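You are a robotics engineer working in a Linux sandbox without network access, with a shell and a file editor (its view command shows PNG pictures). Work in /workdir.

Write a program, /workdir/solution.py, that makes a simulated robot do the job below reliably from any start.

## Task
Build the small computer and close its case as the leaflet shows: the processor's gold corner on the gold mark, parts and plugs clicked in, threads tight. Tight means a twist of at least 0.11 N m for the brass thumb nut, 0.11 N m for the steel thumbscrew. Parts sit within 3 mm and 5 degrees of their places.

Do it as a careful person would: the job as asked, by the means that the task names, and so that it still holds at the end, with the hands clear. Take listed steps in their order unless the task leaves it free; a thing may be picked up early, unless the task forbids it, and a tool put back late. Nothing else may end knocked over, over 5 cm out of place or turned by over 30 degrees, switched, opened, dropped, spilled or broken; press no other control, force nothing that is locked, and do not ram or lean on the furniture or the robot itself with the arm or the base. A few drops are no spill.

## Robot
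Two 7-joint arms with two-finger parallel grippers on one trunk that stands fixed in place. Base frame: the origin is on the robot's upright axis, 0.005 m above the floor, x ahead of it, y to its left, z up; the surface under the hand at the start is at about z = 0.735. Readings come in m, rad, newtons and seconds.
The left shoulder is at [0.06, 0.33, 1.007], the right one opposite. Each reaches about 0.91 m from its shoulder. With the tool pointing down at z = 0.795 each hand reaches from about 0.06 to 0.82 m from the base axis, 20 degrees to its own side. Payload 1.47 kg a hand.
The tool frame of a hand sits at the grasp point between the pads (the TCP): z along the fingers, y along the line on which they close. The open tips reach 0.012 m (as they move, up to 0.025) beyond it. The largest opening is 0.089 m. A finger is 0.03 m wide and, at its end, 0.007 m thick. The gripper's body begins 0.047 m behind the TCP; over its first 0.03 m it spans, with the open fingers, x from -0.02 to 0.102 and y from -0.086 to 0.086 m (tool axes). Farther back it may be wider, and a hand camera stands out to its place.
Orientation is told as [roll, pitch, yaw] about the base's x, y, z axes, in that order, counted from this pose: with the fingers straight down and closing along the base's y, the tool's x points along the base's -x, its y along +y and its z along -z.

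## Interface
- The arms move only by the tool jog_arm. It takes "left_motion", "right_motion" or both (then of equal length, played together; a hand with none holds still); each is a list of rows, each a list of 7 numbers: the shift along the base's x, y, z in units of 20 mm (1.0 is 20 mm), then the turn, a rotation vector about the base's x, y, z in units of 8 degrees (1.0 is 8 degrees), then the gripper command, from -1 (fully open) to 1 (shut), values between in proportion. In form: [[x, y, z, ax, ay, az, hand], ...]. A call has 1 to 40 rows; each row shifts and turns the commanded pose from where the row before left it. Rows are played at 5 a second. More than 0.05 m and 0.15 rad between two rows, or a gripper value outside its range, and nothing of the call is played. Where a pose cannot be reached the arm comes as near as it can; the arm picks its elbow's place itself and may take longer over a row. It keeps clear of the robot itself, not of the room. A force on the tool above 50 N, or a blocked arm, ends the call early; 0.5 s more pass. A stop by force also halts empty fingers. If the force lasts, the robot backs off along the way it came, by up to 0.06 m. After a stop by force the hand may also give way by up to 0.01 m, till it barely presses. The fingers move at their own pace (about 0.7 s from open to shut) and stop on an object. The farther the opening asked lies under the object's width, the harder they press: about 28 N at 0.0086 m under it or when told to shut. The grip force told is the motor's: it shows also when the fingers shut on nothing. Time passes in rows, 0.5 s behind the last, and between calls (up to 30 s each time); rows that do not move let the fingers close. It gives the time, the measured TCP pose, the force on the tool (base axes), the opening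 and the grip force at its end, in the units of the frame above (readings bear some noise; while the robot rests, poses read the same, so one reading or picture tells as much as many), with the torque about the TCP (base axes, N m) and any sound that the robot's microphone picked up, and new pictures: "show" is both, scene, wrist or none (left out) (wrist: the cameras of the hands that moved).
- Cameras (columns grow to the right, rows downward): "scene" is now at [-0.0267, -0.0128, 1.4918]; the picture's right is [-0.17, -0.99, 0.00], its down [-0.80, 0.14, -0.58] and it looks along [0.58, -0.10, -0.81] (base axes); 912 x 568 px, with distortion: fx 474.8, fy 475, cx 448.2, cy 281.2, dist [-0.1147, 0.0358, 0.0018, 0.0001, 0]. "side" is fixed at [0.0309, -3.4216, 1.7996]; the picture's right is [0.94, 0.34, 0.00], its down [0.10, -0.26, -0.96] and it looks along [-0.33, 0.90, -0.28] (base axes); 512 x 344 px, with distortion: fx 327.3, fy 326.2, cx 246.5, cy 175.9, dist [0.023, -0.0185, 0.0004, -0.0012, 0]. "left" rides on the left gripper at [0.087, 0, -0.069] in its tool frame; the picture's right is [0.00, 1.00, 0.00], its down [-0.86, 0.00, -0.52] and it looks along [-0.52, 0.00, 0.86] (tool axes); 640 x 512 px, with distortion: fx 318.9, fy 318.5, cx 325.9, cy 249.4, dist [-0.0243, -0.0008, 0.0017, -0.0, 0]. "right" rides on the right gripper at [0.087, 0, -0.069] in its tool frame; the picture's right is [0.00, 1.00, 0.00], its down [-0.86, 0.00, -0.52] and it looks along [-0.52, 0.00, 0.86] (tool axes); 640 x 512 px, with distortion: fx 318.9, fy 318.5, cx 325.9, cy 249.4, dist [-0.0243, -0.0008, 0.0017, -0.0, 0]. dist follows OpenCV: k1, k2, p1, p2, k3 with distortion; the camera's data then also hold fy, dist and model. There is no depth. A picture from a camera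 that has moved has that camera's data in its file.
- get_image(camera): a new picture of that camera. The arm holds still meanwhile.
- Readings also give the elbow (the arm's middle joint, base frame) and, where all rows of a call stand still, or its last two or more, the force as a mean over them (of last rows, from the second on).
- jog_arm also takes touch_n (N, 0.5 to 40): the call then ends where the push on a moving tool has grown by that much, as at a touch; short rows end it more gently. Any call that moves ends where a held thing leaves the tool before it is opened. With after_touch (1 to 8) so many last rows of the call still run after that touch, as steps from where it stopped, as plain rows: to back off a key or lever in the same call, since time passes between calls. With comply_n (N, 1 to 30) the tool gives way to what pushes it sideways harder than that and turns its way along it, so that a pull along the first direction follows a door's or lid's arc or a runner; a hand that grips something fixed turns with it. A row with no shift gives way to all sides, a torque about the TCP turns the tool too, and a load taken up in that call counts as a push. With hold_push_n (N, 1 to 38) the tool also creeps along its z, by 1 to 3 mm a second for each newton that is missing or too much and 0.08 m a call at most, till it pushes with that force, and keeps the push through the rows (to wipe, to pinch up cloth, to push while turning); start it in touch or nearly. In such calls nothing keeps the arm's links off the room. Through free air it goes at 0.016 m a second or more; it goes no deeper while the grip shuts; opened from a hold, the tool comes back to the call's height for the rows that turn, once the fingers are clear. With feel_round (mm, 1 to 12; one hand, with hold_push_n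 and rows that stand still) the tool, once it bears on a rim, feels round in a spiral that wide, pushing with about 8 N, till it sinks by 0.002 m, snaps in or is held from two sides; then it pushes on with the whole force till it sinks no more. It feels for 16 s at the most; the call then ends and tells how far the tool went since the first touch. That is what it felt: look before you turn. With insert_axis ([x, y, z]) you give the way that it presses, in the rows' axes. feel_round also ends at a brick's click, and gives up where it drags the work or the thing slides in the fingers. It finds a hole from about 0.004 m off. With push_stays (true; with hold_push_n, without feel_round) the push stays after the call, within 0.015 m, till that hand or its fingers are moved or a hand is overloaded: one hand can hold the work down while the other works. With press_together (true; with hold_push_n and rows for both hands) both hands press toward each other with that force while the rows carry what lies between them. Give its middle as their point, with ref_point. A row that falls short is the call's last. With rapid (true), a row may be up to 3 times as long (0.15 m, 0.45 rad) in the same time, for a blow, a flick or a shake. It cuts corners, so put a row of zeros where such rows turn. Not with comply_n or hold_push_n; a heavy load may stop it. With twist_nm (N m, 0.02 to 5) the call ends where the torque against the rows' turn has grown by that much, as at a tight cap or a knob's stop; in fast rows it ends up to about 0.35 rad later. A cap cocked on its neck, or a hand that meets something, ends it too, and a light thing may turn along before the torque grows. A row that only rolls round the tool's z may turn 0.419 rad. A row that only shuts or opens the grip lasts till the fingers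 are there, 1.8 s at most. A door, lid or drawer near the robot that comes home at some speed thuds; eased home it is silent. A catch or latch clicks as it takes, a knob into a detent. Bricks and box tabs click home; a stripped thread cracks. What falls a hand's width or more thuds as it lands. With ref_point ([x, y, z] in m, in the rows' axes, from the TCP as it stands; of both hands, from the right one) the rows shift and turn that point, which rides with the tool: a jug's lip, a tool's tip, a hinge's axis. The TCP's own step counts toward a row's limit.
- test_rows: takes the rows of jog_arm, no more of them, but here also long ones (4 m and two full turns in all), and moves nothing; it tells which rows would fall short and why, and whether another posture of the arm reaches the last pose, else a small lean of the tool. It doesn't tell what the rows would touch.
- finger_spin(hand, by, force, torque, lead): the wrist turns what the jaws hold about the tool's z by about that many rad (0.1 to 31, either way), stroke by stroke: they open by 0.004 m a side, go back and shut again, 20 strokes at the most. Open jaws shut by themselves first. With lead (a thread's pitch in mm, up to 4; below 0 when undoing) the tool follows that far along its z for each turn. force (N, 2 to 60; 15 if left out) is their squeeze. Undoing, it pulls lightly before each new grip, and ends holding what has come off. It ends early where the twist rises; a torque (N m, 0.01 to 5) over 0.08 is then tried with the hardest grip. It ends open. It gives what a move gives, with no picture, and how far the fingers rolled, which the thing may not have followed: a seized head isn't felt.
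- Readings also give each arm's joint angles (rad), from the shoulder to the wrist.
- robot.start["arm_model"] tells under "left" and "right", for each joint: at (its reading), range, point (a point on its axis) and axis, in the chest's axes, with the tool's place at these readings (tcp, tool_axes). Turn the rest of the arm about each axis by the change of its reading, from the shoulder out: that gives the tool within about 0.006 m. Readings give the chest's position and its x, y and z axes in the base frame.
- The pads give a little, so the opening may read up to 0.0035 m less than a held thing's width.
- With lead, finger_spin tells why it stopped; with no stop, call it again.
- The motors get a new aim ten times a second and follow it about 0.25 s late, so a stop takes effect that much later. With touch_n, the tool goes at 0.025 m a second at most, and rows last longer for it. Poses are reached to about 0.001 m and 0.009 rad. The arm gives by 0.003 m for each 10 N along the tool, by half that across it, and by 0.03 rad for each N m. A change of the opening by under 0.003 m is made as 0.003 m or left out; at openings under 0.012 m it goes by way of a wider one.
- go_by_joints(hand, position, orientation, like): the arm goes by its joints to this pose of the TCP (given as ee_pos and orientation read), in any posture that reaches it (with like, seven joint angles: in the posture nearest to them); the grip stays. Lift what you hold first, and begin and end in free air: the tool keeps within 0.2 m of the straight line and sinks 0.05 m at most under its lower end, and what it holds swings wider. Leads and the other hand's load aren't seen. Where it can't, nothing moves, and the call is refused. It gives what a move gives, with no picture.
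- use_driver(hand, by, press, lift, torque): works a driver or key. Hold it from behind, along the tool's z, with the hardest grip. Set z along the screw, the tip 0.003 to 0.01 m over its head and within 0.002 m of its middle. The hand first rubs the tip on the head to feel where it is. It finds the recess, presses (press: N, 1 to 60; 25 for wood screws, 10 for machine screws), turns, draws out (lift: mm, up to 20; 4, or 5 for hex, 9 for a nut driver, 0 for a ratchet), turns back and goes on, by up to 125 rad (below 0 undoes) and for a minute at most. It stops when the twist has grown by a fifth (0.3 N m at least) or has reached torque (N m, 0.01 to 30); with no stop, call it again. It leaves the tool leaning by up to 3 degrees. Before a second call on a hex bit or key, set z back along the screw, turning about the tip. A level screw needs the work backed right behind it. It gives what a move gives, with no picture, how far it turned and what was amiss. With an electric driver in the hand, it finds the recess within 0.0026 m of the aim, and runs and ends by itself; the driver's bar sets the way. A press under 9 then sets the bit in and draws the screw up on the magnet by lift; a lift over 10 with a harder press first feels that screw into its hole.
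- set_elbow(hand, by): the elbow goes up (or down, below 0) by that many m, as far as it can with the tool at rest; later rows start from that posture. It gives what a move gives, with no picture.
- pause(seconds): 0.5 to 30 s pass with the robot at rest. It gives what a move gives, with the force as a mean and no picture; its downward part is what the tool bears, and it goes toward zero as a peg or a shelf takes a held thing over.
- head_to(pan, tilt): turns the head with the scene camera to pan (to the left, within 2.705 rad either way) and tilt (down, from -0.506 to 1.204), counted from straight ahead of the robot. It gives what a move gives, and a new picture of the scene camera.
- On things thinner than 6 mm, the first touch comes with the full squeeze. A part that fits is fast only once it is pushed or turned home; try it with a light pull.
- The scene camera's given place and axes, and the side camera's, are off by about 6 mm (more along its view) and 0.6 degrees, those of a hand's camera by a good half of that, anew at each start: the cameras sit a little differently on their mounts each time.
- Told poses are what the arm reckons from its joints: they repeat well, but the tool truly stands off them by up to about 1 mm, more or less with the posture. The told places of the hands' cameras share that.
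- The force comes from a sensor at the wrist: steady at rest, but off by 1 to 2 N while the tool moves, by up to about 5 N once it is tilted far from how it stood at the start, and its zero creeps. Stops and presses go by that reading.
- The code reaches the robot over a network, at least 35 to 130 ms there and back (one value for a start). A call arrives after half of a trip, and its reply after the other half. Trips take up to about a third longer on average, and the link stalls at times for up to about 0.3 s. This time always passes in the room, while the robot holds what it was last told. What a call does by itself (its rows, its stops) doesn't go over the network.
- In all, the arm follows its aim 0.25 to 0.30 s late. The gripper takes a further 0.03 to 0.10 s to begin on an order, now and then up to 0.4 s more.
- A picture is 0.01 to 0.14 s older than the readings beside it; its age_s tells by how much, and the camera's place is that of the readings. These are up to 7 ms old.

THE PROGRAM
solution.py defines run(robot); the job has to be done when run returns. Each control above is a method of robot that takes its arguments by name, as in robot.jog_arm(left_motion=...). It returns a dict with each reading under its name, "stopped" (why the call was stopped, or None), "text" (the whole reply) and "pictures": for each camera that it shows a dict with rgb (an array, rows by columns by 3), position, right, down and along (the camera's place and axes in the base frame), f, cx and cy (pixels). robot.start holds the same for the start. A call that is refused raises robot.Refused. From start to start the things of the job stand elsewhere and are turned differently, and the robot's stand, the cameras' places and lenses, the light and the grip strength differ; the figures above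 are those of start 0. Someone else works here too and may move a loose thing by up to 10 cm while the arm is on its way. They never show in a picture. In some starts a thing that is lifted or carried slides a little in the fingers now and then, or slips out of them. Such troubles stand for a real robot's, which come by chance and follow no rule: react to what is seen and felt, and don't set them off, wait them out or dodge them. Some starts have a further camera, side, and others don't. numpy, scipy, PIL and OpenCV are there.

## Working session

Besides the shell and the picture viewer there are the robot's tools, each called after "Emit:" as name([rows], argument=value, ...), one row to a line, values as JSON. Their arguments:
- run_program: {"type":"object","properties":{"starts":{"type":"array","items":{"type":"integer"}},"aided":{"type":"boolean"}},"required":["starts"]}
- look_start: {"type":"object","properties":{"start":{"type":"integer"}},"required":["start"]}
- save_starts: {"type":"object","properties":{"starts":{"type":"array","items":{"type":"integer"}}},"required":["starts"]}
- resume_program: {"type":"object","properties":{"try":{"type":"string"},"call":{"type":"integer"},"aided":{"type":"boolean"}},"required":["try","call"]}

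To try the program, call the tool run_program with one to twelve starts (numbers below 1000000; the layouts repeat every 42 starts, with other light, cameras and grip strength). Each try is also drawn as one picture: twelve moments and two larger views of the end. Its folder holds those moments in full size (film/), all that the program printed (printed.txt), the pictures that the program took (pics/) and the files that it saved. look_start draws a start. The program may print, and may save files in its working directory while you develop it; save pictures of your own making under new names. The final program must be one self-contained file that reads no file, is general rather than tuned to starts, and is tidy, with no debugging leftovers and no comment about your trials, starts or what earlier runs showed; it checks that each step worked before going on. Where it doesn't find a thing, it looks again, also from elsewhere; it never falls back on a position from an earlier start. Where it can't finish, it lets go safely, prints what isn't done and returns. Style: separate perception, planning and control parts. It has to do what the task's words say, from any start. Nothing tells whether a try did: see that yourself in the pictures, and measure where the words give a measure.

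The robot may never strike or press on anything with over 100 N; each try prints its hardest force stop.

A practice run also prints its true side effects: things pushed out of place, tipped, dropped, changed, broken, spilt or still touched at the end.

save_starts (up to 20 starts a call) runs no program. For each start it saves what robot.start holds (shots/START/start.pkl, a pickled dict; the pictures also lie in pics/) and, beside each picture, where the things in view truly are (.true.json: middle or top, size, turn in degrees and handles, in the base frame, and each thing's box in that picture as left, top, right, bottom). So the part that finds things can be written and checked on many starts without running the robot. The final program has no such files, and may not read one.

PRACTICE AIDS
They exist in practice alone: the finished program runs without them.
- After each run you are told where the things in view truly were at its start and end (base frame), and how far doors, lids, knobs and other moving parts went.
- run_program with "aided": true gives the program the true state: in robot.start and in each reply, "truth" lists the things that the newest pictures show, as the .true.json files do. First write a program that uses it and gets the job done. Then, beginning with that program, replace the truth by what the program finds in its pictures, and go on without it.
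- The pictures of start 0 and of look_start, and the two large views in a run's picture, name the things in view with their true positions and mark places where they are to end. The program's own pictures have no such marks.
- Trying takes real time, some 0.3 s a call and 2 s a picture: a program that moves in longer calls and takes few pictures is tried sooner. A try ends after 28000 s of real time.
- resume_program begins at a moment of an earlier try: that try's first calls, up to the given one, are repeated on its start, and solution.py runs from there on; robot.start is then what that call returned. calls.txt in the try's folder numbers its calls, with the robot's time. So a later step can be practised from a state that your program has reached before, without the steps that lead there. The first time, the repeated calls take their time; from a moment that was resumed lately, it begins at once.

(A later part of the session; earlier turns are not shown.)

Emit:
run_program(starts=[20,21,22,23,24,25,26,27,28,29,30,31])

```text
start 20: the program ran to its end; ended at 1012 s after 516 calls; force stops 0; side effects: none; picture: runs/020_start20/film.png
truly, at the start (base frame, m): black case hood middle [0.556, -0.423, 0.811], turned 172.0 degrees; square processor middle [0.326, 0.063, 0.754], turned -87.0 degrees; low fan cooler middle [0.34, 0.255, 0.755], turned -114.0 degrees; blue memory module middle [0.504, 0.399, 0.757], turned -73.0 degrees; blue memory module middle [0.515, 0.363, 0.757], turned -73.0 degrees; green network card middle [0.531, 0.316, 0.778], turned -73.0 degrees; red sound card middle [0.544, 0.272, 0.778], turned -73.0 degrees; solid-state disk middle [0.394, 0.372, 0.79], turned -87.0 degrees; solid-state disk middle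 [0.354, 0.37, 0.79], turned -87.0 degrees; solid-state disk middle [0.314, 0.368, 0.79], turned -87.0 degrees; clock cell middle [0.329, 0.006, 0.749], turned -87.0 degrees; brass thumb nut middle [0.319, -0.29, 0.742], turned -49.0 degrees; brass thumb nut middle [0.297, -0.03, 0.744], turned -79.0 degrees; orange heat sink middle [0.654, 0.189, 0.745], turned -157.0 degrees; white case fan middle [0.311, 0.15, 0.748], turned 22.0 degrees; black power plug middle [0.573, -0.187, 0.787], turned 93.0 degrees
truly, at the end (base frame, m): black case hood middle [0.556, -0.423, 0.811], turned 172.0 degrees; square processor middle [0.326, 0.063, 0.754], turned -87.0 degrees; low fan cooler middle [0.34, 0.255, 0.755], turned -114.0 degrees; blue memory module middle [0.504, 0.398, 0.757], turned -73.0 degrees; blue memory module middle [0.515, 0.362, 0.757], turned -73.0 degrees; green network card middle [0.531, 0.316, 0.778], turned -73.0 degrees; red sound card middle [0.55, 0.269, 0.783], turned -75.0 degrees; solid-state disk middle [0.394, 0.372, 0.79], turned -87.0 degrees; solid-state disk middle [0.354, 0.37, 0.79], turned -87.0 degrees; solid-state disk middle [0.314, 0.368, 0.79], turned -87.0 degrees; clock cell middle [0.419, 0.028, 0.764], turned 94.0 degrees; brass thumb nut middle [0.319, -0.29, 0.742], turned -49.0 degrees; brass thumb nut middle [0.297, -0.03, 0.744], turned -79.0 degrees; orange heat sink middle [0.654, 0.189, 0.745], turned -157.0 degrees; white case fan middle [0.607, -0.013, 0.815], turned -87.0 degrees; black power plug middle [0.567, -0.182, 0.799], turned 144.0 degrees
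FAILED sound card Refusal('the robot refused a move: it found no way there; nothing moved')
FAILED power plug Failed('the fingers have no room to take the power plug')

start 21: the program ran to its end; ended at 1098 s after 518 calls; force stops 1, the hardest at 50 N; side effects: mini cell is still touched; picture: runs/020_start21/film.png
truly, at the start (base frame, m): black case hood middle [0.712, -0.374, 0.822], turned -65.0 degrees; square processor middle [0.39, 0.08, 0.764], turned -78.0 degrees; low fan cooler middle [0.447, 0.289, 0.766], turned -177.0 degrees; blue memory module middle [0.546, 0.463, 0.768], turned -68.0 degrees; blue memory module middle [0.561, 0.428, 0.768], turned -68.0 degrees; green network card middle [0.581, 0.384, 0.789], turned -68.0 degrees; red sound card middle [0.598, 0.341, 0.789], turned -68.0 degrees; solid-state disk middle [0.425, 0.452, 0.801], turned -89.0 degrees; solid-state disk middle [0.385, 0.451, 0.801], turned -89.0 degrees; solid-state disk middle [0.345, 0.451, 0.801], turned -89.0 degrees; clock cell middle [0.402, 0.024, 0.76], turned -78.0 degrees; brass thumb nut middle [0.403, -0.142, 0.753], turned 4.0 degrees; brass thumb nut middle [0.439, 0.011, 0.754], turned 39.0 degrees; orange heat sink middle [0.702, 0.21, 0.756], turned 142.0 degrees; white case fan middle [0.359, 0.182, 0.758], turned 49.0 degrees; black power plug middle [0.675, -0.127, 0.797], turned 102.0 degrees
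truly, at the end (base frame, m): black case hood middle [0.691, -0.459, 0.822], turned 12.0 degrees; square processor middle [0.388, 0.079, 0.764], turned -77.0 degrees; low fan cooler middle [0.447, 0.289, 0.766], turned -177.0 degrees; blue memory module middle [0.547, 0.461, 0.768], turned -68.0 degrees; blue memory module middle [0.561, 0.426, 0.768], turned -68.0 degrees; green network card middle [0.618, 0.155, 0.8], turned -78.0 degrees; red sound card middle [0.599, 0.338, 0.789], turned -68.0 degrees; solid-state disk middle [0.425, 0.452, 0.801], turned -89.0 degrees; solid-state disk middle [0.385, 0.451, 0.801], turned -89.0 degrees; solid-state disk middle [0.345, 0.451, 0.801], turned -89.0 degrees; clock cell middle [0.098, -0.023, 0.142], turned 50.0 degrees; brass thumb nut middle [0.403, -0.142, 0.753], turned 4.0 degrees; brass thumb nut middle [0.439, 0.011, 0.754], turned 39.0 degrees; orange heat sink middle [0.502, 0.115, 0.773], turned 103.0 degrees; white case fan middle [0.68, 0.05, 0.826], turned -78.0 degrees; black power plug middle [0.62, -0.042, 0.778], turned 102.0 degrees
FAILED clock cell Failed('the fingers have no room to take the clock cell')

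start 22: the program ran to its end; ended at 1185 s after 512 calls; force stops 1, the hardest at 50 N; side effects: none; picture: runs/020_start22/film.png
truly, at the start (base frame, m): black case hood middle [0.471, -0.513, 0.818], turned -99.0 degrees; square processor middle [0.394, 0.015, 0.76], turned -103.0 degrees; low fan cooler middle [0.465, 0.264, 0.761], turned -67.0 degrees; blue memory module middle [0.714, 0.355, 0.763], turned -126.0 degrees; blue memory module middle [0.692, 0.324, 0.763], turned -126.0 degrees; green network card middle [0.664, 0.284, 0.784], turned -126.0 degrees; red sound card middle [0.637, 0.247, 0.784], turned -126.0 degrees; solid-state disk middle [0.531, 0.396, 0.796], turned -92.0 degrees; solid-state disk middle [0.491, 0.397, 0.796], turned -92.0 degrees; solid-state disk middle [0.451, 0.398, 0.796], turned -92.0 degrees; clock cell middle [0.382, -0.041, 0.755], turned -103.0 degrees; brass thumb nut middle [0.387, 0.098, 0.749], turned -180.0 degrees; brass thumb nut middle [0.32, -0.04, 0.749], turned -140.0 degrees; orange heat sink middle [0.543, 0.181, 0.751], turned 78.0 degrees; white case fan middle [0.632, 0.143, 0.771], turned -115.0 degrees; black power plug middle [0.557, -0.24, 0.793], turned 77.0 degrees
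truly, at the end (base frame, m): black case hood middle [0.471, -0.513, 0.818], turned -99.0 degrees; square processor middle [0.394, 0.015, 0.76], turned -103.0 degrees; low fan cooler middle [0.465, 0.264, 0.761], turned -67.0 degrees; blue memory module middle [0.546, 0.109, 0.745], turned -104.0 degrees; blue memory module middle [0.691, 0.324, 0.763], turned -126.0 degrees; green network card middle [0.663, 0.283, 0.784], turned -126.0 degrees; red sound card middle [0.615, 0.001, 0.796], turned -103.0 degrees; solid-state disk middle [0.416, -0.187, 0.804], turned 77.0 degrees; solid-state disk middle [0.491, 0.397, 0.796], turned -92.0 degrees; solid-state disk middle [0.451, 0.398, 0.796], turned -92.0 degrees; clock cell middle [0.382, -0.041, 0.755], turned -103.0 degrees; brass thumb nut middle [0.387, 0.098, 0.749], turned -180.0 degrees; brass thumb nut middle [0.32, -0.04, 0.749], turned -140.0 degrees; orange heat sink middle [0.543, 0.181, 0.752], turned 78.0 degrees; white case fan middle [0.679, 0.097, 0.754], turned 179.0 degrees; black power plug middle [0.543, -0.14, 0.774], turned 78.0 degrees
FAILED right memory module Failed('the right memory module was not found')

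start 23: the program ran to its end; ended at 1129 s after 438 calls; force stops 0; side effects: none; picture: runs/020_start23/film.png
truly, at the start (base frame, m): black case hood middle [0.536, -0.355, 0.814], turned 28.0 degrees; square processor middle [0.3, 0.129, 0.756], turned -87.0 degrees; low fan cooler middle [0.299, 0.314, 0.757], turned -81.0 degrees; blue memory module middle [0.49, 0.482, 0.759], turned -88.0 degrees; blue memory module middle [0.491, 0.444, 0.759], turned -88.0 degrees; green network card middle [0.494, 0.395, 0.78], turned -88.0 degrees; red sound card middle [0.496, 0.349, 0.78], turned -88.0 degrees; solid-state disk middle [0.363, 0.423, 0.792], turned -109.0 degrees; solid-state disk middle [0.325, 0.436, 0.792], turned -109.0 degrees; solid-state disk middle [0.287, 0.449, 0.792], turned -109.0 degrees; clock cell middle [0.303, 0.072, 0.751], turned -87.0 degrees; brass thumb nut middle [0.271, -0.017, 0.745], turned 180.0 degrees; brass thumb nut middle [0.338, -0.022, 0.746], turned 164.0 degrees; orange heat sink middle [0.318, 0.221, 0.747], turned 76.0 degrees; white case fan middle [0.629, 0.294, 0.75], turned -129.0 degrees; black power plug middle [0.546, -0.123, 0.789], turned 93.0 degrees
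truly, at the end (base frame, m): black case hood middle [0.536, -0.355, 0.814], turned 28.0 degrees; square processor middle [0.3, 0.129, 0.756], turned -87.0 degrees; low fan cooler middle [0.299, 0.314, 0.757], turned -81.0 degrees; blue memory module middle [0.48, -0.003, 0.771], turned -87.0 degrees; blue memory module middle [0.53, 0.163, 0.811], turned -88.0 degrees; green network card middle [0.494, 0.394, 0.78], turned -88.0 degrees; red sound card middle [0.496, 0.348, 0.78], turned -88.0 degrees; solid-state disk middle [0.363, 0.423, 0.792], turned -109.0 degrees; solid-state disk middle [0.325, 0.436, 0.792], turned -109.0 degrees; solid-state disk middle [0.456, -0.106, 0.8], turned 93.0 degrees; clock cell middle [0.303, 0.072, 0.751], turned -87.0 degrees; brass thumb nut middle [0.271, -0.017, 0.745], turned 180.0 degrees; brass thumb nut middle [0.338, -0.022, 0.746], turned 164.0 degrees; orange heat sink middle [0.318, 0.221, 0.747], turned 76.0 degrees; white case fan middle [0.629, 0.294, 0.75], turned -129.0 degrees; black power plug middle [0.505, -0.052, 0.789], turned 108.0 degrees
FAILED left memory module Failed('the fingers have no room to take the left memory module')
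FAILED power plug Failed('the fingers have no room to take the power plug')

start 24: the program ran to its end; ended at 504 s after 300 calls; force stops 0; side effects: none; picture: runs/020_start24/film.png
truly, at the start (base frame, m): black case hood middle [0.614, -0.364, 0.81], turned -177.0 degrees; square processor middle [0.325, 0.111, 0.753], turned -78.0 degrees; low fan cooler middle [0.321, 0.317, 0.754], turned -89.0 degrees; blue memory module middle [0.44, 0.514, 0.756], turned -73.0 degrees; blue memory module middle [0.451, 0.478, 0.756], turned -73.0 degrees; green network card middle [0.467, 0.431, 0.777], turned -73.0 degrees; red sound card middle [0.481, 0.388, 0.777], turned -73.0 degrees; solid-state disk middle [0.309, 0.469, 0.789], turned -70.0 degrees; solid-state disk middle [0.272, 0.455, 0.789], turned -70.0 degrees; solid-state disk middle [0.234, 0.442, 0.789], turned -70.0 degrees; clock cell middle [0.336, 0.055, 0.748], turned -78.0 degrees; brass thumb nut middle [0.27, 0.071, 0.74], turned 77.0 degrees; brass thumb nut middle [0.407, -0.192, 0.742], turned -148.0 degrees; orange heat sink middle [0.322, 0.238, 0.744], turned -71.0 degrees; white case fan middle [0.578, 0.293, 0.747], turned -174.0 degrees; black power plug middle [0.608, -0.098, 0.786], turned 102.0 degrees
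truly, at the end (base frame, m): black case hood middle [0.614, -0.364, 0.81], turned -177.0 degrees; low fan cooler middle [0.509, 0.083, 0.781], turned 102.0 degrees; blue memory module middle [0.44, 0.514, 0.756], turned -73.0 degrees; blue memory module middle [0.451, 0.478, 0.756], turned -73.0 degrees; green network card middle [0.467, 0.431, 0.777], turned -73.0 degrees; red sound card middle [0.481, 0.388, 0.777], turned -73.0 degrees; solid-state disk middle [0.309, 0.469, 0.789], turned -70.0 degrees; solid-state disk middle [0.272, 0.455, 0.789], turned -70.0 degrees; solid-state disk middle [0.234, 0.442, 0.789], turned -70.0 degrees; clock cell middle [0.309, 0.333, 0.736], turned -60.0 degrees; brass thumb nut middle [0.27, 0.071, 0.74], turned 77.0 degrees; brass thumb nut middle [0.407, -0.192, 0.742], turned -148.0 degrees; orange heat sink middle [0.437, 0.146, 0.762], turned 103.0 degrees; white case fan middle [0.578, 0.293, 0.747], turned -174.0 degrees; black power plug middle [0.608, -0.098, 0.786], turned 102.0 degrees; red data plug middle [0.474, -0.03, 0.766], turned 102.0 degrees
FAILED clock cell Refusal('the robot refused a move: it found no way there; nothing moved')

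start 25: the program ran to its end; ended at 726 s after 451 calls; force stops 0; side effects: none; picture: runs/020_start25/film.png
truly, at the start (base frame, m): black case hood middle [0.525, -0.473, 0.82], turned -160.0 degrees; square processor middle [0.38, 0.055, 0.762], turned -94.0 degrees; low fan cooler middle [0.465, 0.186, 0.763], turned -11.0 degrees; blue memory module middle [0.627, 0.37, 0.765], turned -89.0 degrees; blue memory module middle [0.628, 0.332, 0.765], turned -89.0 degrees; green network card middle [0.631, 0.283, 0.786], turned -89.0 degrees; red sound card middle [0.631, 0.237, 0.786], turned -89.0 degrees; solid-state disk middle [0.499, 0.373, 0.798], turned -91.0 degrees; solid-state disk middle [0.459, 0.374, 0.798], turned -91.0 degrees; solid-state disk middle [0.419, 0.375, 0.798], turned -91.0 degrees; clock cell middle [0.376, -0.002, 0.757], turned -94.0 degrees; brass thumb nut middle [0.424, -0.016, 0.751], turned -16.0 degrees; brass thumb nut middle [0.321, -0.102, 0.751], turned 146.0 degrees; orange heat sink middle [0.689, 0.17, 0.753], turned -17.0 degrees; white case fan middle [0.554, 0.159, 0.773], turned -120.0 degrees; black power plug middle [0.596, -0.223, 0.795], turned 86.0 degrees
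truly, at the end (base frame, m): black case hood middle [0.525, -0.473, 0.82], turned -160.0 degrees; low fan cooler middle [0.465, 0.186, 0.763], turned -11.0 degrees; blue memory module middle [0.627, 0.366, 0.765], turned -89.0 degrees; blue memory module middle [0.544, -0.074, 0.777], turned -94.0 degrees; green network card middle [0.619, 0.063, 0.798], turned -93.0 degrees; red sound card middle [0.631, 0.232, 0.786], turned -89.0 degrees; solid-state disk middle [0.498, 0.373, 0.798], turned -92.0 degrees; solid-state disk middle [0.476, -0.194, 0.806], turned 86.0 degrees; solid-state disk middle [0.418, 0.376, 0.798], turned -91.0 degrees; clock cell middle [0.376, -0.002, 0.757], turned -94.0 degrees; brass thumb nut middle [0.424, -0.016, 0.751], turned -17.0 degrees; brass thumb nut middle [0.321, -0.102, 0.751], turned 146.0 degrees; white case fan middle [0.554, 0.159, 0.773], turned -120.0 degrees; black power plug middle [0.565, -0.126, 0.776], turned 86.0 degrees; red data plug middle [0.484, -0.121, 0.776], turned 86.0 degrees; steel thumbscrew middle [0.413, -0.065, 0.752], turned -177.0 degrees

start 26: the program ran to its end; ended at 1384 s after 634 calls; force stops 0; side effects: mini processor on the floor; picture: runs/020_start26/film.png
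truly, at the start (base frame, m): black case hood middle [0.454, -0.475, 0.811], turned -34.0 degrees; square processor middle [0.328, 0.062, 0.754], turned -99.0 degrees; low fan cooler middle [0.371, 0.281, 0.755], turned 85.0 degrees; blue memory module middle [0.619, 0.374, 0.757], turned -78.0 degrees; blue memory module middle [0.627, 0.337, 0.757], turned -78.0 degrees; green network card middle [0.639, 0.29, 0.778], turned -78.0 degrees; red sound card middle [0.649, 0.245, 0.778], turned -78.0 degrees; solid-state disk middle [0.488, 0.406, 0.79], turned -69.0 degrees; solid-state disk middle [0.45, 0.392, 0.79], turned -69.0 degrees; solid-state disk middle [0.413, 0.378, 0.79], turned -69.0 degrees; clock cell middle [0.319, 0.006, 0.749], turned -99.0 degrees; brass thumb nut middle [0.322, -0.166, 0.742], turned 173.0 degrees; brass thumb nut middle [0.34, -0.129, 0.754], turned -17.0 degrees; orange heat sink middle [0.319, 0.2, 0.745], turned -138.0 degrees; white case fan middle [0.679, 0.043, 0.748], turned -13.0 degrees; black power plug middle [0.518, -0.234, 0.787], turned 81.0 degrees
truly, at the end (base frame, m): black case hood middle [0.454, -0.475, 0.811], turned -34.0 degrees; low fan cooler middle [0.489, -0.029, 0.782], turned 81.0 degrees; blue memory module middle [0.619, 0.374, 0.757], turned -78.0 degrees; blue memory module middle [0.627, 0.337, 0.757], turned -78.0 degrees; green network card middle [0.639, 0.29, 0.778], turned -78.0 degrees; red sound card middle [0.649, 0.245, 0.778], turned -78.0 degrees; solid-state disk middle [0.488, 0.406, 0.79], turned -69.0 degrees; solid-state disk middle [0.45, 0.392, 0.79], turned -69.0 degrees; solid-state disk middle [0.413, 0.378, 0.79], turned -69.0 degrees; clock cell middle [0.319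, 0.006, 0.749], turned -99.0 degrees; brass thumb nut middle [0.322, -0.166, 0.742], turned 173.0 degrees; brass thumb nut middle [0.446, -0.022, 0.79], turned 37.0 degrees; orange heat sink middle [0.281, -0.284, 0.751], turned 90.0 degrees; white case fan middle [0.588, -0.071, 0.815], turned -99.0 degrees; black power plug middle [0.518, -0.234, 0.787], turned 81.0 degrees; red data plug middle [0.468, -0.226, 0.786], turned 143.0 degrees
FAILED processor Failed('the processor was not found')
FAILED heat sink Refusal('the robot refused a move: it found no way there; nothing moved')

start 27: the program ran to its end; ended at 1220 s after 583 calls; force stops 3, the hardest at 50 N; side effects: none; picture: runs/020_start27/film.png
truly, at the start (base frame, m): black case hood middle [0.532, -0.452, 0.814], turned 176.0 degrees; square processor middle [0.308, 0.088, 0.756], turned -94.0 degrees; low fan cooler middle [0.384, 0.221, 0.758], turned -78.0 degrees; blue memory module middle [0.63, 0.328, 0.76], turned -97.0 degrees; blue memory module middle [0.625, 0.29, 0.76], turned -97.0 degrees; green network card middle [0.62, 0.242, 0.781], turned -97.0 degrees; red sound card middle [0.614, 0.196, 0.781], turned -97.0 degrees; solid-state disk middle [0.458, 0.394, 0.793], turned -101.0 degrees; solid-state disk middle [0.419, 0.402, 0.793], turned -101.0 degrees; solid-state disk middle [0.38, 0.41, 0.793], turned -101.0 degrees; clock cell middle [0.304, 0.031, 0.752], turned -94.0 degrees; brass thumb nut middle [0.253, -0.019, 0.745], turned -137.0 degrees; brass thumb nut middle [0.324, 0.152, 0.745], turned -103.0 degrees; orange heat sink middle [0.277, 0.216, 0.748], turned 31.0 degrees; white case fan middle [0.579, 0.478, 0.75], turned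 -81.0 degrees; black power plug middle [0.521, -0.193, 0.79], turned 86.0 degrees
truly, at the end (base frame, m): black case hood middle [0.532, -0.452, 0.814], turned 176.0 degrees; low fan cooler middle [0.477, 0.009, 0.785], turned -94.0 degrees; blue memory module middle [0.63, 0.328, 0.76], turned -97.0 degrees; blue memory module middle [0.625, 0.29, 0.76], turned -97.0 degrees; green network card middle [0.62, 0.242, 0.781], turned -97.0 degrees; red sound card middle [0.614, 0.196, 0.781], turned -97.0 degrees; solid-state disk middle [0.458, 0.394, 0.793], turned -101.0 degrees; solid-state disk middle [0.419, 0.402, 0.793], turned -101.0 degrees; solid-state disk middle [0.38, 0.41, 0.793], turned -101.0 degrees; clock cell middle [0.292, 0.026, 0.744], turned -117.0 degrees; brass thumb nut middle [0.253, -0.019, 0.745], turned -137.0 degrees; brass thumb nut middle [0.521, 0.006, 0.793], turned 69.0 degrees; orange heat sink middle [0.277, 0.216, 0.748], turned 31.0 degrees; white case fan middle [0.579, 0.478, 0.75], turned -81.0 degrees; black power plug middle [0.492, -0.116, 0.789], turned 103.0 degrees; red data plug middle [0.481, -0.117, 0.757], turned -166.0 degrees
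FAILED clock cell Failed('the fingers have no room to take the clock cell')
FAILED power plug Failed('the fingers have no room to take the power plug')

start 28: the program ran to its end; ended at 724 s after 389 calls; force stops 0; side effects: none; picture: runs/020_start28/film.png
truly, at the start (base frame, m): black case hood middle [0.566, -0.413, 0.825], turned -109.0 degrees; square processor middle [0.307, 0.108, 0.767], turned -87.0 degrees; low fan cooler middle [0.368, 0.418, 0.769], turned -78.0 degrees; blue memory module middle [0.522, 0.582, 0.771], turned -85.0 degrees; blue memory module middle [0.526, 0.544, 0.771], turned -85.0 degrees; green network card middle [0.532, 0.496, 0.792], turned -85.0 degrees; red sound card middle [0.536, 0.45, 0.792], turned -85.0 degrees; solid-state disk middle [0.385, 0.524, 0.804], turned -108.0 degrees; solid-state disk middle [0.347, 0.537, 0.804], turned -108.0 degrees; solid-state disk middle [0.309, 0.549, 0.804], turned -108.0 degrees; clock cell middle [0.31, 0.051, 0.763], turned -87.0 degrees; brass thumb nut middle [0.292, 0.185, 0.756], turned 98.0 degrees; brass thumb nut middle [0.282, 0.282, 0.756], turned -7.0 degrees; orange heat sink middle [0.346, 0.321, 0.759], turned -132.0 degrees; white case fan middle [0.576, 0.339, 0.761], turned 21.0 degrees; black power plug middle [0.549, -0.052, 0.8], turned 91.0 degrees
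truly, at the end (base frame, m): black case hood middle [0.491, 0.092, 0.831], turned -89.0 degrees; square processor middle [0.307, 0.108, 0.767], turned -87.0 degrees; low fan cooler middle [0.368, 0.418, 0.769], turned -78.0 degrees; blue memory module middle [0.526, 0.544, 0.771], turned -85.0 degrees; green network card middle [0.573, 0.504, 0.773], turned 7.0 degrees; red sound card middle [0.55, 0.196, 0.803], turned -89.0 degrees; solid-state disk middle [0.385, 0.524, 0.804], turned -108.0 degrees; solid-state disk middle [0.347, 0.537, 0.804], turned -108.0 degrees; solid-state disk middle [0.309, 0.549, 0.804], turned -108.0 degrees; clock cell middle [0.31, 0.051, 0.763], turned -87.0 degrees; brass thumb nut middle [0.292, 0.185, 0.756], turned 98.0 degrees; brass thumb nut middle [0.282, 0.282, 0.756], turned -7.0 degrees; orange heat sink middle [0.346, 0.321, 0.759], turned -132.0 degrees; white case fan middle [0.576, 0.339, 0.761], turned 21.0 degrees; steel thumbscrew middle [0.412, -0.155, 0.758], turned -145.0 degrees; steel thumbscrew middle [0.701, -0.125, 0.758], turned -44.0 degrees

start 29: the program ran to its end; ended at 3077 s after 1128 calls; force stops 0; side effects: none; picture: runs/020_start29/film.png
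truly, at the start (base frame, m): black case hood middle [0.659, -0.184, 0.812], turned -1.0 degrees; square processor middle [0.345, 0.232, 0.754], turned -83.0 degrees; low fan cooler middle [0.526, 0.712, 0.756], turned 101.0 degrees; blue memory module middle [0.501, 0.596, 0.758], turned -89.0 degrees; blue memory module middle [0.501, 0.558, 0.758], turned -89.0 degrees; green network card middle [0.504, 0.509, 0.778], turned -90.0 degrees; red sound card middle [0.504, 0.463, 0.778], turned -90.0 degrees; solid-state disk middle [0.361, 0.554, 0.791], turned -82.0 degrees; solid-state disk middle [0.321, 0.549, 0.791], turned -82.0 degrees; solid-state disk middle [0.281, 0.543, 0.791], turned -82.0 degrees; clock cell middle [0.352, 0.175, 0.749], turned -83.0 degrees; brass thumb nut middle [0.315, 0.006, 0.743], turned 29.0 degrees; brass thumb nut middle [0.44, 0.36, 0.743], turned 152.0 degrees; orange heat sink middle [0.543, 0.386, 0.746], turned -138.0 degrees; white case fan middle [0.313, 0.4, 0.748], turned 3.0 degrees; black power plug middle [0.588, -0.001, 0.787], turned 97.0 degrees
truly, at the end (base frame, m): black case hood middle [0.659, -0.184, 0.812], turned -1.0 degrees; low fan cooler middle [0.505, 0.189, 0.783], turned -83.0 degrees; green network card middle [0.503, 0.509, 0.778], turned -90.0 degrees; red sound card middle [0.503, 0.463, 0.778], turned -90.0 degrees; solid-state disk middle [0.361, 0.554, 0.791], turned -82.0 degrees; solid-state disk middle [0.321, 0.549, 0.791], turned -82.0 degrees; solid-state disk middle [0.281, 0.543, 0.791], turned -82.0 degrees; brass thumb nut middle [0.315, 0.006, 0.743], turned 29.0 degrees; orange heat sink middle [0.435, 0.379, 0.752], turned -19.0 degrees; white case fan middle [0.313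, 0.4, 0.748], turned 3.0 degrees; steel thumbscrew middle [0.367, -0.144, 0.744], turned 70.0 degrees; steel thumbscrew middle [0.393, -0.209, 0.744], turned 9.0 degrees; disk holder middle [0.321, 0.549, 0.751], turned -82.0 degrees; card holder middle [0.501, 0.529, 0.749], turned -90.0 degrees
FAILED heat sink Failed('no grip was found that can seat the heat sink')

start 30: the program ran to its end; ended at 1571 s after 787 calls; force stops 0; side effects: none; picture: runs/020_start30/film.png
truly, at the start (base frame, m): black case hood middle [0.678, -0.297, 0.812], turned -178.0 degrees; square processor middle [0.321, 0.14, 0.754], turned -87.0 degrees; low fan cooler middle [0.359, 0.325, 0.756], turned -87.0 degrees; blue memory module middle [0.588, 0.439, 0.758], turned -104.0 degrees; blue memory module middle [0.579, 0.402, 0.758], turned -104.0 degrees; green network card middle [0.569, 0.354, 0.779], turned -104.0 degrees; red sound card middle [0.558, 0.309, 0.779], turned -104.0 degrees; solid-state disk middle [0.39, 0.419, 0.791], turned -85.0 degrees; solid-state disk middle [0.351, 0.416, 0.791], turned -85.0 degrees; solid-state disk middle [0.311, 0.413, 0.791], turned -85.0 degrees; clock cell middle [0.325, 0.083, 0.75], turned -87.0 degrees; brass thumb nut middle [0.272, -0.11, 0.741], turned 76.0 degrees; brass thumb nut middle [0.35, 0.042, 0.746], turned -133.0 degrees; orange heat sink middle [0.275, 0.497, 0.746], turned 32.0 degrees; white case fan middle [0.391, 0.251, 0.748], turned -19.0 degrees; black power plug middle [0.571, -0.109, 0.788], turned 93.0 degrees
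truly, at the end (base frame, m): black case hood middle [0.493, 0.04, 0.818], turned -89.0 degrees; square processor middle [0.321, 0.14, 0.754], turned -87.0 degrees; low fan cooler middle [0.359, 0.325, 0.756], turned -87.0 degrees; blue memory module middle [0.588, 0.439, 0.758], turned -104.0 degrees; blue memory module middle [0.579, 0.402, 0.758], turned -104.0 degrees; green network card middle [0.569, 0.354, 0.779], turned -104.0 degrees; red sound card middle [0.558, 0.309, 0.779], turned -104.0 degrees; solid-state disk middle [0.39, 0.419, 0.791], turned -85.0 degrees; solid-state disk middle [0.351, 0.416, 0.791], turned -85.0 degrees; solid-state disk middle [0.311, 0.413, 0.791], turned -85.0 degrees; clock cell middle [0.325, 0.083, 0.75], turned -87.0 degrees; brass thumb nut middle [0.272, -0.11, 0.741], turned 76.0 degrees; brass thumb nut middle [0.35, 0.042, 0.746], turned -133.0 degrees; orange heat sink middle [0.275, 0.497, 0.746], turned 32.0 degrees; white case fan middle [0.391, 0.252, 0.748], turned -19.0 degrees; steel thumbscrew middle [0.598, -0.034, 0.863], turned 94.0 degrees
FAILED power plug Failed('the power plug is not fast in its seat')

start 31: the program ran to its end; ended at 1794 s after 865 calls; force stops 3, the hardest at 60 N; side effects: none; picture: runs/020_start31/film.png
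truly, at the start (base frame, m): black case hood middle [0.446, -0.47, 0.823], turned -176.0 degrees; square processor middle [0.377, 0.131, 0.765], turned -98.0 degrees; low fan cooler middle [0.55, 0.562, 0.767], turned -104.0 degrees; blue memory module middle [0.646, 0.418, 0.769], turned -96.0 degrees; blue memory module middle [0.642, 0.38, 0.769], turned -96.0 degrees; green network card middle [0.639, 0.331, 0.79], turned -96.0 degrees; red sound card middle [0.634, 0.285, 0.79], turned -96.0 degrees; solid-state disk middle [0.502, 0.428, 0.802], turned -102.0 degrees; solid-state disk middle [0.463, 0.437, 0.802], turned -102.0 degrees; solid-state disk middle [0.424, 0.446, 0.802], turned -102.0 degrees; clock cell middle [0.369, 0.075, 0.761], turned -98.0 degrees; brass thumb nut middle [0.445, 0.315, 0.754], turned -155.0 degrees; brass thumb nut middle [0.61, -0.248, 0.754], turned 80.0 degrees; orange heat sink middle [0.36, 0.216, 0.757], turned 121.0 degrees; white case fan middle [0.552, 0.206, 0.759], turned 19.0 degrees; black power plug middle [0.562, -0.177, 0.798], turned 83.0 degrees
truly, at the end (base frame, m): black case hood middle [0.525, -0.026, 0.829], turned -98.0 degrees; square processor middle [0.377, 0.131, 0.765], turned -98.0 degrees; low fan cooler middle [0.55, 0.562, 0.767], turned -104.0 degrees; blue memory module middle [0.646, 0.417, 0.769], turned -96.0 degrees; blue memory module middle [0.642, 0.381, 0.769], turned -96.0 degrees; green network card middle [0.604, 0.108, 0.801], turned -98.0 degrees; red sound card middle [0.634, 0.284, 0.79], turned -96.0 degrees; solid-state disk middle [0.501, 0.429, 0.802], turned -104.0 degrees; solid-state disk middle [0.462, 0.438, 0.802], turned -104.0 degrees; solid-state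 disk middle [0.476, -0.145, 0.809], turned -97.0 degrees; clock cell middle [0.369, 0.075, 0.761], turned -98.0 degrees; brass thumb nut middle [0.445, 0.315, 0.754], turned -155.0 degrees; brass thumb nut middle [0.61, -0.248, 0.754], turned 80.0 degrees; orange heat sink middle [0.36, 0.216, 0.757], turned 121.0 degrees; white case fan middle [0.552, 0.206, 0.759], turned 19.0 degrees; steel thumbscrew middle [0.486, -0.271, 0.756], turned 167.0 degrees
FAILED power plug Refusal('the robot refused a move: it found no way there; nothing moved')
FAILED left thumbscrew Failed('the left thumbscrew was not found')
```

```bash
cd /workdir && cat dev/sum.py dev/l.sh dev/q.sh dev/clicks.py && python3 dev/clicks.py 'power plug' | tail -30
```

```text
import sys,glob,re,collections
for f in sorted(glob.glob(f'/workdir/runs/{sys.argv[1]}_start*/log.txt')):
    part='survey'; ev=collections.OrderedDict()
    for i,l in enumerate(open(f),1):
        k=None
        if l.startswith('PART'): part=l[5:].split(' cpu')[0]
        elif l.startswith('FAILED'): k=l.strip().split('Failed: ')[-1][:45]
        elif 'UNLIKE' in l: k='UNLIKE'
        elif 'NOWATCH' in l: k='NOWATCH'
        elif l.startswith('  set aside'): k='aside'
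        elif l.startswith('  draw'): k='draw'
        elif l.startswith('REFUSED'): k='refused'
        elif l.startswith('  spots') and part!='survey': k='search'
        elif re.search('thud|pop|crack',l): k=re.search('thud|pop|crack',l)[0]
        if k: ev.setdefault((part,k),[]).append(i)
    print(f.split('/')[-2][4:],'; '.join(f'{p}: {k}'+(f' x{len(v)}' if len(v)>1 else '')+f' @{v[0]}' for (p,k),v in ev.items()))
#!/bin/bash
# l.sh run start from to [width]
sed -n "$3,$4p" /workdir/runs/$1_start$2/log.txt | sed 's/  */ /g; s/\[ /[/g; s/ \]/]/g; s/stopped in row [0-9]* ([a-z]* hand)://; s/touch_n/tn/' | cut -c1-${5:-150}
#!/bin/bash
# q.sh run start from to [width]: without calls and sweeps
sed -n "$3,$4p" /workdir/runs/$1_start$2/log.txt | grep -v "^ *#\|swept\|spots\|stroke\|anchor" | sed 's/  */ /g; s/\[ /[/g; s/ \]/]/g; s/<run_path>.Failed: //' | cut -c1-${5:-130}
import sys,glob,re
name=sys.argv[1]
for f in sorted(glob.glob('/workdir/runs/*/log.txt')):
    L=open(f).read().split('\n'); on=False; rows=[]
    for l in L:
        if l.startswith('PART'): on=name in l
        m=re.search(r'pressed (\d+) \[(.*?)\] \[(.*?)\] sank (\S+) over floor \S+ (\w+)',l)
        if on and m: rows.append('%.0f/%s%s'%(float(m[2].split()[2]),m[4],'*'*(m[5]=='True')))
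    if rows: print(f.split('/')[-2],len(rows),' '.join(rows[-7:]))
018_start22 15 21/0.5 5/0.0 12/0.0 17/-0.0 22/0.2 26/0.7 27/2.7*
018_start23 29 7/1.3 7/0.1 12/0.4 17/1.5 18/2.1 18/1.5 16/4.8
018_start24 17 16/0.1 21/0.2 6/0.0 12/0.1 17/0.1 21/0.1 23/3.2*
018_start25 21 21/0.3 6/0.0 12/-0.0 18/0.0 21/0.1 27/0.7 26/3.8*
018_start27 30 17/0.0 21/0.3 7/0.0 11/0.0 17/-0.0 23/0.2 21/2.8*
018_start28 15 21/0.6 6/-0.1 12/-0.0 16/0.1 22/0.0 26/0.4 26/3.2*
018_start30 20 20/0.1 8/-0.1 10/-0.0 17/0.0 21/0.2 27/0.7 28/2.6*
018_start31 15 22/0.0 5/0.0 13/0.0 18/0.1 22/0.2 26/0.6 27/3.2*
020_start21 15 22/0.3 7/0.3 11/0.6 17/0.4 22/0.0 26/0.1 25/5.3*
020_start22 16 7/0.1 11/0.2 17/0.1 21/-0.0 26/2.0 26/0.2 -1/2.4*
020_start25 75 21/0.2 8/0.3 10/0.3 17/0.3 21/-0.1 20/0.1 28/5.7*
020_start27 49 18/0.6 27/0.1 32/-0.1 36/-0.0 43/0.1 -0/4.9 0/5.3
020_start28 17 22/0.1 6/0.5 11/0.3 17/0.2 20/0.1 26/0.4 29/1.7*
020_start30 114 20/0.2 28/0.3 32/0.1 36/0.2 42/0.2 0/5.5 0/5.5
020_start31 65 12/0.1 16/0.4 22/-0.0 26/-0.0 31/0.5 37/0.1 42/0.0
```

```bash
cd /workdir && python3 dev/sum.py 020 | cut -c1-900
```

```text
start20 clock cell: UNLIKE x2 @16; clock cell: thud @19; clock cell: it slipped out of the fingers x2 @22; clock cell: search x3 @30; clock cell: aside @50; sound card: UNLIKE @385; sound card: it slipped out of the fingers @398; sound card: search x6 @407; sound card: the sound card was not found x3 @446; sound card: refused x10 @526; sound card: FAILED Refused: it found no way there; nothin x2 @534; case fan: thud @799; case fan: it slipped out of the fingers @802; case fan: UNLIKE @806; case fan: search @808; power plug: the right hand was stopped on its way @907; power plug: the fingers missed it @921; power plug: it slipped out of the fingers @926; power plug: search x5 @932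; power plug: the fingers have no room to take the power pl x3 @948; power plug: UNLIKE @1000
start21 clock cell: thud @19; clock cell: it slipped out of the fingers @22; clock cell: search x17 @30; clock cell: the fingers missed it x2 @148; clock cell: the fingers have no room to take the clock ce x3 @242; heat sink: thud @380; heat sink: it slipped out of the fingers @383; heat sink: UNLIKE x2 @385; heat sink: search x2 @386; network card: it slipped out of the fingers @478; network card: search x3 @484; case fan: it slipped out of the fingers @618; case fan: search @625
start22 right memory module: it slipped out of the fingers @23; right memory module: search x14 @31; right memory module: UNLIKE x12 @49; right memory module: the right memory module was not found x4 @71; right memory module: the fingers have no room to take the right me @151; sound card: it slipped out of the fingers @373; sound card: search x2 @382; sound card: aside @401; power plug: the left hand was stopped on its way @582; front disk: thud @665; front disk: it slipped out of the fingers @668; front disk: search x7 @674; front disk: UNLIKE x4 @691; front disk: the front disk was not found x2 @709
start23 left memory module: UNLIKE x5 @17; left memory module: it slipped out of the fingers @23; left memory module: search x15 @29; left memory module: the fingers have no room to take the left mem x4 @173; left memory module: the left memory module was not found @296; right memory module: UNLIKE @405; power plug: the left hand was stopped on its way @542; power plug: the power plug did not go into its seat x2 @580; power plug: search x3 @631; power plug: the fingers have no room to take the power pl x3 @643; rear disk: it slipped out of the fingers @707; rear disk: search @714; rear disk: refused x4 @731
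start24 processor: it slipped out of the fingers @19; processor: search @28; cooler: refused @87; cooler: thud @90; cooler: FAILED Refused: it found no way there; nothin @93; cooler: search @105; clock cell: it slipped out of the fingers @161; clock cell: search x2 @170; clock cell: aside @206; clock cell: refused x25 @216; clock cell: FAILED Refused: it found no way there; nothin x5 @225; heat sink: it slipped out of the fingers @617; heat sink: UNLIKE @625; heat sink: search @626; data plug: it slipped out of the fingers @707; data plug: search @712
start25 left memory module: thud @19; left memory module: it slipped out of the fingers @22; left memory module: search @28; network card: it slipped out of the fingers @119; network card: search @127; network card: refused @162; power plug: the power plug stuck aslant in its seat x2 @359; power plug: the power plug is not fast in its seat @513; power plug: search @519; power plug: the right hand was stopped on its way @537; middle disk: it slipped out of the fingers @623; middle disk: search @629
start26 processor: thud x2 @18; processor: it slipped out of the fingers @21; processor: search x9 @29; processor: UNLIKE x4 @50; processor: the fingers have no room to take the processo @65; processor: the fingers missed it @106; processor: refused x5 @131; processor: FAILED Refused: it found no way there; nothin @143; processor: the processor was not found x2 @200; cooler: refused x4 @271; heat sink: it slipped out of the fingers @502; heat sink: search x9 @508; heat sink: aside x3 @539; heat sink: UNLIKE x7 @585; heat sink: the fingers missed it @770; heat sink: refused x25 @802; heat sink: the heat sink was not found @845; heat sink: FAILED Refused: it found no way there; nothin x3 @855; case fan: it slipped out of the fingers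 @1177; case fan: search @1180
start27 processor: it slipped out of the fingers @21; processor: search x2 @31; rear thumb nut: thud @151; rear thumb nut: it slipped out of the fingers @154; rear thumb nut: search @160; clock cell: it slipped out of the fingers @359; clock cell: search x8 @368; clock cell: the fingers missed it x3 @388; clock cell: the fingers have no room to take the clock ce x2 @454; clock cell: UNLIKE @481; power plug: it slipped out of the fingers @561; power plug: search x5 @567; power plug: the left hand was stopped on its way @601; power plug: the power plug stuck aslant in its seat @685; power plug: the power plug is not fast in its seat @790; power plug: the fingers have no room to take the power pl x2 @853
start28 right memory module: thud x2 @19; right memory module: it slipped out of the fingers @22; right memory module: search @28; right memory module: the right memory module did not go into its s @135; sound card: it slipped out of the fingers @221; sound card: search x2 @230; sound card: aside @249; sound card: refused @286; power plug: the left hand was stopped on its way @431; hood: it slipped out of the fingers @515
start29 processor: UNLIKE @8; processor: it slipped out of the fingers @21; processor: search @27; cooler: thud @88; cooler: it slipped out of the fingers @91; cooler: search @94; rear thumb nut: thud @148; rear thumb nut: it slipped out of the fingers @151; rear thumb nut: UNLIKE @152; rear thumb nut: search @155; rear thumb nut: refused @176; heat sink: thud @354; heat sink: it slipped out of the fingers @357; heat sink: search x50 @360; heat sink: aside x25 @381; heat sink: UNLIKE x25 @382; heat sink: no grip was found that can seat the heat sink x5 @516; heat sink: refused x2 @552
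start30 data plug: refused x5 @59; data plug: FAILED Refused: it found no way there; nothin @67; power plug: the power plug did not go into its seat x2 @197; power plug: the power plug stuck aslant in its seat x3 @334; power plug: the power plug is not fast in its seat @572; hood: the hood is not fast in its seat @630; hood: search @636; left thumbscrew: thud @658; left thumbscrew: it slipped out of the fingers x2 @661; left thumbscrew: UNLIKE x4 @662; left thumbscrew: search x2 @667; right thumbscrew: it slipped out of the fingers @973; right thumbscrew: search @978
start31 network card: it slipped out of the fingers @21; network card: search x7 @29; network card: aside @50; network card: the network card was not found @169; network card: refused x2 @201; data plug: UNLIKE @297; power plug: the right hand was stopped on its way @351; power plug: the left hand was stopped on its way @369; power plug: the power plug did not go into its seat @447; power plug: UNLIKE @456; power plug: the power plug stuck aslant in its seat x2 @530; power plug: refused x5 @675; power plug: FAILED Refused: it found no way there; nothin @682; rear disk: thud @903; rear disk: it slipped out of the fingers @906; rear disk: search @912; left thumbscrew: thud @1032; left thumbscrew: it slipped out of the fingers @1035; left thumbscrew: search x26 @1042; left thumbscrew: the fingers have no room to take the left thu @1198; left thumbscrew: the left thumbscrew was not found x3 
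```

```bash
cd /workdir && cat src/c0_gripper.py src/c1_shapes.py
```

```text
BLACK, DARK, GREY, STEEL, WHITE = (22, 22, 22), (48, 48, 50), (135, 138, 148), (150, 150, 145), (215, 212, 200)
BOARD_GREEN, CARD_GREEN, RED, BLUE = (25, 70, 38), (30, 100, 50), (175, 35, 32), (35, 65, 150)
BRASS, ORANGE, BENCH_BLUE, ZINC = (175, 130, 45), (180, 100, 40), (125, 170, 205), (105, 108, 105)

NICKEL, COPPER = (150, 142, 125), (105, 60, 20)
WIDEST = 0.0888
CAMERA_ON_TOOL = facing((-0.517, 0, 0.856), Y, (0.087, 0, -0.069))


def strut(a, b, thickness, width):
    """A link of the gripper between two points (y, z) in mm."""
    a, b = np.array(a), np.array(b)
    link = box(width, np.linalg.norm(b - a) + 0.8 * thickness, thickness, DARK, sharp=False)
    return moved(shift_mm(0, *(a + b) / 2) @ turn(X * np.arctan2(*(b - a)[::-1])), link)


def tip_reach(opening):
    """How far the finger tips stand beyond the TCP: they swing on links 55 mm long."""
    return np.sqrt(0.055 ** 2 - (opening / 2 - 0.009) ** 2) - 0.0299


@functools.lru_cache(200)
def gripper_shape(opening):
    """The hand in its tool frame; the two pads come first."""
    h, t = opening / 2 / MM, tip_reach(opening) / MM
    pivot, knuckle, elbow = (h + 9.5, t - 45), (h + 26, t - 60), (48 + h - h * h / 170, -42 - 0.2 * h - h * h / 125)
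    finger = (box(31, (h, h + 6.8), (t - 39, t), DARK, sharp=False)
              + box(17, (h + 6, h + 13), (t - 42, t - 6), DARK, sharp=False)
              + strut(pivot, knuckle, 14, 17) + strut(knuckle, elbow, 12, 14) + strut(pivot, (20, -76), 13, 27))
    body = (box((-24, 31), 102, (-77, -48), WHITE, sharp=False) + box(98, 106, (-150, -77), WHITE, sharp=False)
            + rod(0, 0, (-250, -150), 90, WHITE, sharp=False))
    camera = box(29, 30, 29, DARK, sharp=False) + box((-70, 0), 14, 14, DARK, sharp=False)
    fingers = [solid for pair in zip(finger, moved(turn(Z * np.pi), finger)) for solid in pair]
    return Shape.of(fingers, body, moved(shift_mm(94, 0, -82) @ turn(Y * -31 * DEG), camera))
def spot(x, y, z, diameter, colour=BLACK):
    """A hole or print on a level face."""
    return rod(x, y, (z, z + 0.05), diameter, colour, hard=False)


def case_shape():
    """The open case with its board: x toward the rear wall, y to the left, z up from the bench."""
    frame = (box(235, (-171.4, 172.4), (0, 5), DARK, sharp=False) + box((115, 116.5), (-169, 170), (5, 122), GREY)
             + box((-113, -111), (-168.3, 169.5), (5, 28), GREY) + box((-111, 115), (167.5, 169.5), (5, 28), GREY)
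             + box((-111, 115), (-168.3, -166.3), (5, 28), GREY) + box((-10, 115), (-162.8, -82.2), (5, 45.3), STEEL)
             + well(span(98.3, 26), span(28, 61), (46, 74), 1.8, BLACK))
    for x, y in SCREW_PLACES:
        frame += box((96, 115), span(y, 16), (111, 122), GREY) + spot(x, y, 122, 4.6)
    for x, y in BAY_PLACES:
        frame += well(span(x, 8.6), span(y, 71.6), (5, 48), 1.7, ZINC)
    for x in (53.3, -21.2):
        frame += box(span(x, 12), (-81.5, -68.5), (5, 25.4), BLACK, sharp=False)
    for y in (146.5, 106.5):
        frame += box((106, 115), span(y, 15), (16, 24), GREY)
    board = box((-102, 110), (-61, 164.8), (14.4, BOARD_TOP), BOARD_GREEN) + box(span(-3, 48), span(54, 48), (16, 21.7), WHITE)
    for k, side in itertools.product(range(4), (-1, 1)):
        board += moved(shift_mm(-3, 54) @ turn(Z * k * np.pi / 2), box((20.6, 23.8), span(side * 16.5, 7), (21.7, 24.9), WHITE))
    for x, y in STUD_PLACES:
        board += rod(x, y, (16, 28), 9, STEEL) + rod(x, y, (28, 40.6), 4, STEEL)
    for x in np.linspace(-28, 26, 7):
        board += rod(x, 94, (16, 23.4), 6.1, STEEL)
    for y in (2, -22):
        board += box(span(-3, 138.4), span(y, 6.5), (16, 22), BLACK)
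        board += box(span(-70, 8), span(y, 6.4), (22, 33.3), WHITE) + box(span(64, 8), span(y, 6.4), (22, 33.3), WHITE)
    for y, top in (((50, 68), 42.5), ((28, 44), 33.4), ((6, 22), 44.3), ((-32, -2), 29.3)):
        board += box((86, 115), y, (16, top), STEEL)
    board += (well(span(-60, 32.8), span(130, 32.8), (16, 20.3), 1.9, BLACK) + box(span(-60, 22), span(130, 22), (16, 17), STEEL)
              + well(span(-85.8, 3.8), span(77, 20.8), (16, 23.7), 1.6, BLACK)
              + well(span(22, 50.8), span(-49, 9.8), (16, 23.4), 1.7, WHITE) + well(span(-60, 14.6), span(-50, 5.4), (16, 23), 1.5, RED)
              + well(span(60, 36.4), span(151, 3), (16, 24.3), 2.2, WHITE) + well(span(60, 22.4), span(111, 3), (16, 24.3), 2.2, WHITE))
    return Shape.of(frame, board)


def tray_shape():
    """The tray, from the middle of the processor's stand; its block has holes for nuts and screws."""
    return Shape.of(box(44, (-277, 33), (0, 4), GREY), box(30, (-272, -97), (4, TRAY_TOP), GREY), box(29, 29, (4, 16), GREY),
                    well(span(0, 4), span(-57, 21), (4, 13.5), 2.8, GREY),
                    *(spot(0, y, TRAY_TOP, 9) for y in NUT_HOLES), *(spot(0, y, TRAY_TOP, 4.2) for y in SCREW_HOLES))


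def card_rack_shape():
    solids = box(152, (-92, 86), (0, 4), GREY)
    for y in (63, 25):
        solids += box(100, span(y, 8), (4, 9), GREY, sharp=False)
    for y in (-14, -60):
        solids += box((-54, 48), span(y, 8), (4, 13), GREY, sharp=False) + box((-54, -45), span(y, 8), (4, 25), GREY, sharp=False)
    return Shape.of(solids)


def card_shape(colour, port_colour, tab):
    return Shape.of(box((-51.5, 50.6), 1.6, (8.5, 64.3), colour), box(span(-2, tab), 1.6, (0, 8.5), BRASS, sharp=False),
                    box((50.6, 51.6), (-16, 2), (8, 76), STEEL), box((32.6, 50.6), (-13.8, -0.8), (16, 56), port_colour),
                    box(span(-13.5, 16.2), (-2.3, -0.8), span(38, 16), BLACK))


def fan_shape():
    """The case fan, upright, with the struts of its hub toward +x."""
    face = spot(0, 0, 12.5, 56.6, (40, 65, 100)) + rod(0, 0, (12.5, 12.6), 25.2, WHITE, hard=False)
    for x, y in itertools.product((-25, 25), repeat=2):
        face += spot(x, y, 12.5, 4.1, DARK)
    struts = box(57, 3.4, (12.5, 12.6), WHITE, hard=False) + box(3.4, 57, (12.5, 12.6), WHITE, hard=False)
    return Shape.of(box(25, 60, (0, 60), WHITE), moved(shift_mm(z=30) @ turn(Y * np.pi / 2), face + struts),
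                    moved(shift_mm(z=30) @ turn(Y * -np.pi / 2), face))


def hood_shape():
    vents = [spot(x, y, 118.3, 5.3) for x in np.linspace(-64, 44, 13) for y in np.linspace(88, 142, 7)]
    handle = (70, 68, 62)
    return Shape.of(box(236, 346, (0, 118.3), DARK), box(span(-10, 17.4), 109, (140, 151.5), handle),
                    *(box(span(-10, 17.4), span(y, 11), (118.3, 140), handle) for y in (-49, 49)), *vents)


STUD_PLACES, SCREW_PLACES = ((41, 54), (-47, 54)), ((104, 80), (104, -79))
BAY_PLACES = ((-32.2, -123), (-62.2, -123), (-92.2, -123))
BOARD_TOP, TRAY_TOP, NUT_HOLES, SCREW_HOLES = 16, 17, (-117, -162), (-207, -252)

CASE, TRAY, CARD_RACK, HOOD, FAN = case_shape(), tray_shape(), card_rack_shape(), hood_shape(), fan_shape()
CASE_BULK = Shape.of(box(235, 345, (0, 50), GREY), box((83, 117), 340, (0, 122), GREY), box((-40, 83), (-165, -50), (0, 85), GREY))
BENCH = Shape.of(box((0, 710), (-1247, 0), (-30, 0), BENCH_BLUE))
WALLS = Shape.of(box(4000, (22, 500), (-700, 1500), WHITE), box((720, 1200), 4000, (-700, 1500), WHITE))
TRUNK = Shape.of(box((-100, 200), 940, (700, 745), DARK), box((-160, 0), 150, (700, 1560), DARK))
LEAFLET = Shape.of(moved(turn(Y * 30 * DEG), box((0, 2), 420, (0, 297), WHITE)),
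                   *(box((x, 150), 420, (0, 1.7 * x), GREY, sharp=False) for x in (25, 60, 100)))
FLOOR = Shape.of(box(9000, 9000, (-20, 0), (150, 140, 115), sharp=False))
DISK_RACK = Shape.of(box(116, 90, (0, 4), GREY), *(well(span(x, 8), span(0, 71.2), (4, 29.4), 2.7, GREY) for x in (-40, 0, 40)))
PROCESSOR = Shape.of(box(40, 40, (0, 1.9), CARD_GREEN), box(37, 37, (1.9, 4.8), (185, 182, 185)))
COOLER = Shape.of(box(58, 57, (3, 25.5), ZINC), box(58, 58, (25.5, 39.8), BLACK), box(36, 36, (0, 3), ORANGE, sharp=False),
                  box(106, 16, (1.5, 3.2), STEEL), spot(44, 0, 3.2, 5), spot(-44, 0, 3.2, 5), spot(0, 0, 39.8, 22, DARK))
HEAT_SINK = Shape.of(box(32, 32, (0, 4), COPPER), *(box(32, span(y, 1.4), (4, 19.7), COPPER) for y in np.linspace(-15.3, 15.3, 8)))
NUT = Shape.of(rod(0, 0, (0, 38.6), 8, BRASS), rod(0, 0, (38.6, 48.8), 18, BRASS))
SCREW = Shape.of(rod(0, 0, (0, 8.3), 3.5, NICKEL), rod(0, 0, (8.3, 12), 10.5, NICKEL), rod(0, 0, (12, 22), 18, NICKEL))
CELL = Shape.of(moved(shift_mm(z=10) @ turn(Y * np.pi / 2), rod(0, 0, 3.2, 20, STEEL)))
MEMORY = Shape.of(box(133, 1.4, (0, 31.5), BOARD_GREEN), box(124, 6.8, (8, 34), BLUE))
SOUND_CARD, NETWORK_CARD = card_shape((140, 35, 35), BLACK, 21), card_shape(CARD_GREEN, STEEL, 35)
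DISK = Shape.of(box(7, 70, (0, 100), DARK), box(7.1, 60, (27, 95.5), (175, 172, 165), hard=False))
POWER_PLUG = Shape.of(box(50, 9.2, (0, 7.2), BLACK), box(52, 10.6, (7.2, 29.3), DARK), rod(0, 0, (29.3, 37), 6.8, DARK))
DATA_PLUG = Shape.of(box(14, 4.9, (0, 7.2), BLACK), box(15.7, 7.6, (7.2, 29.3), RED), rod(0, 0, (29.3, 34.5), 6, RED))
```

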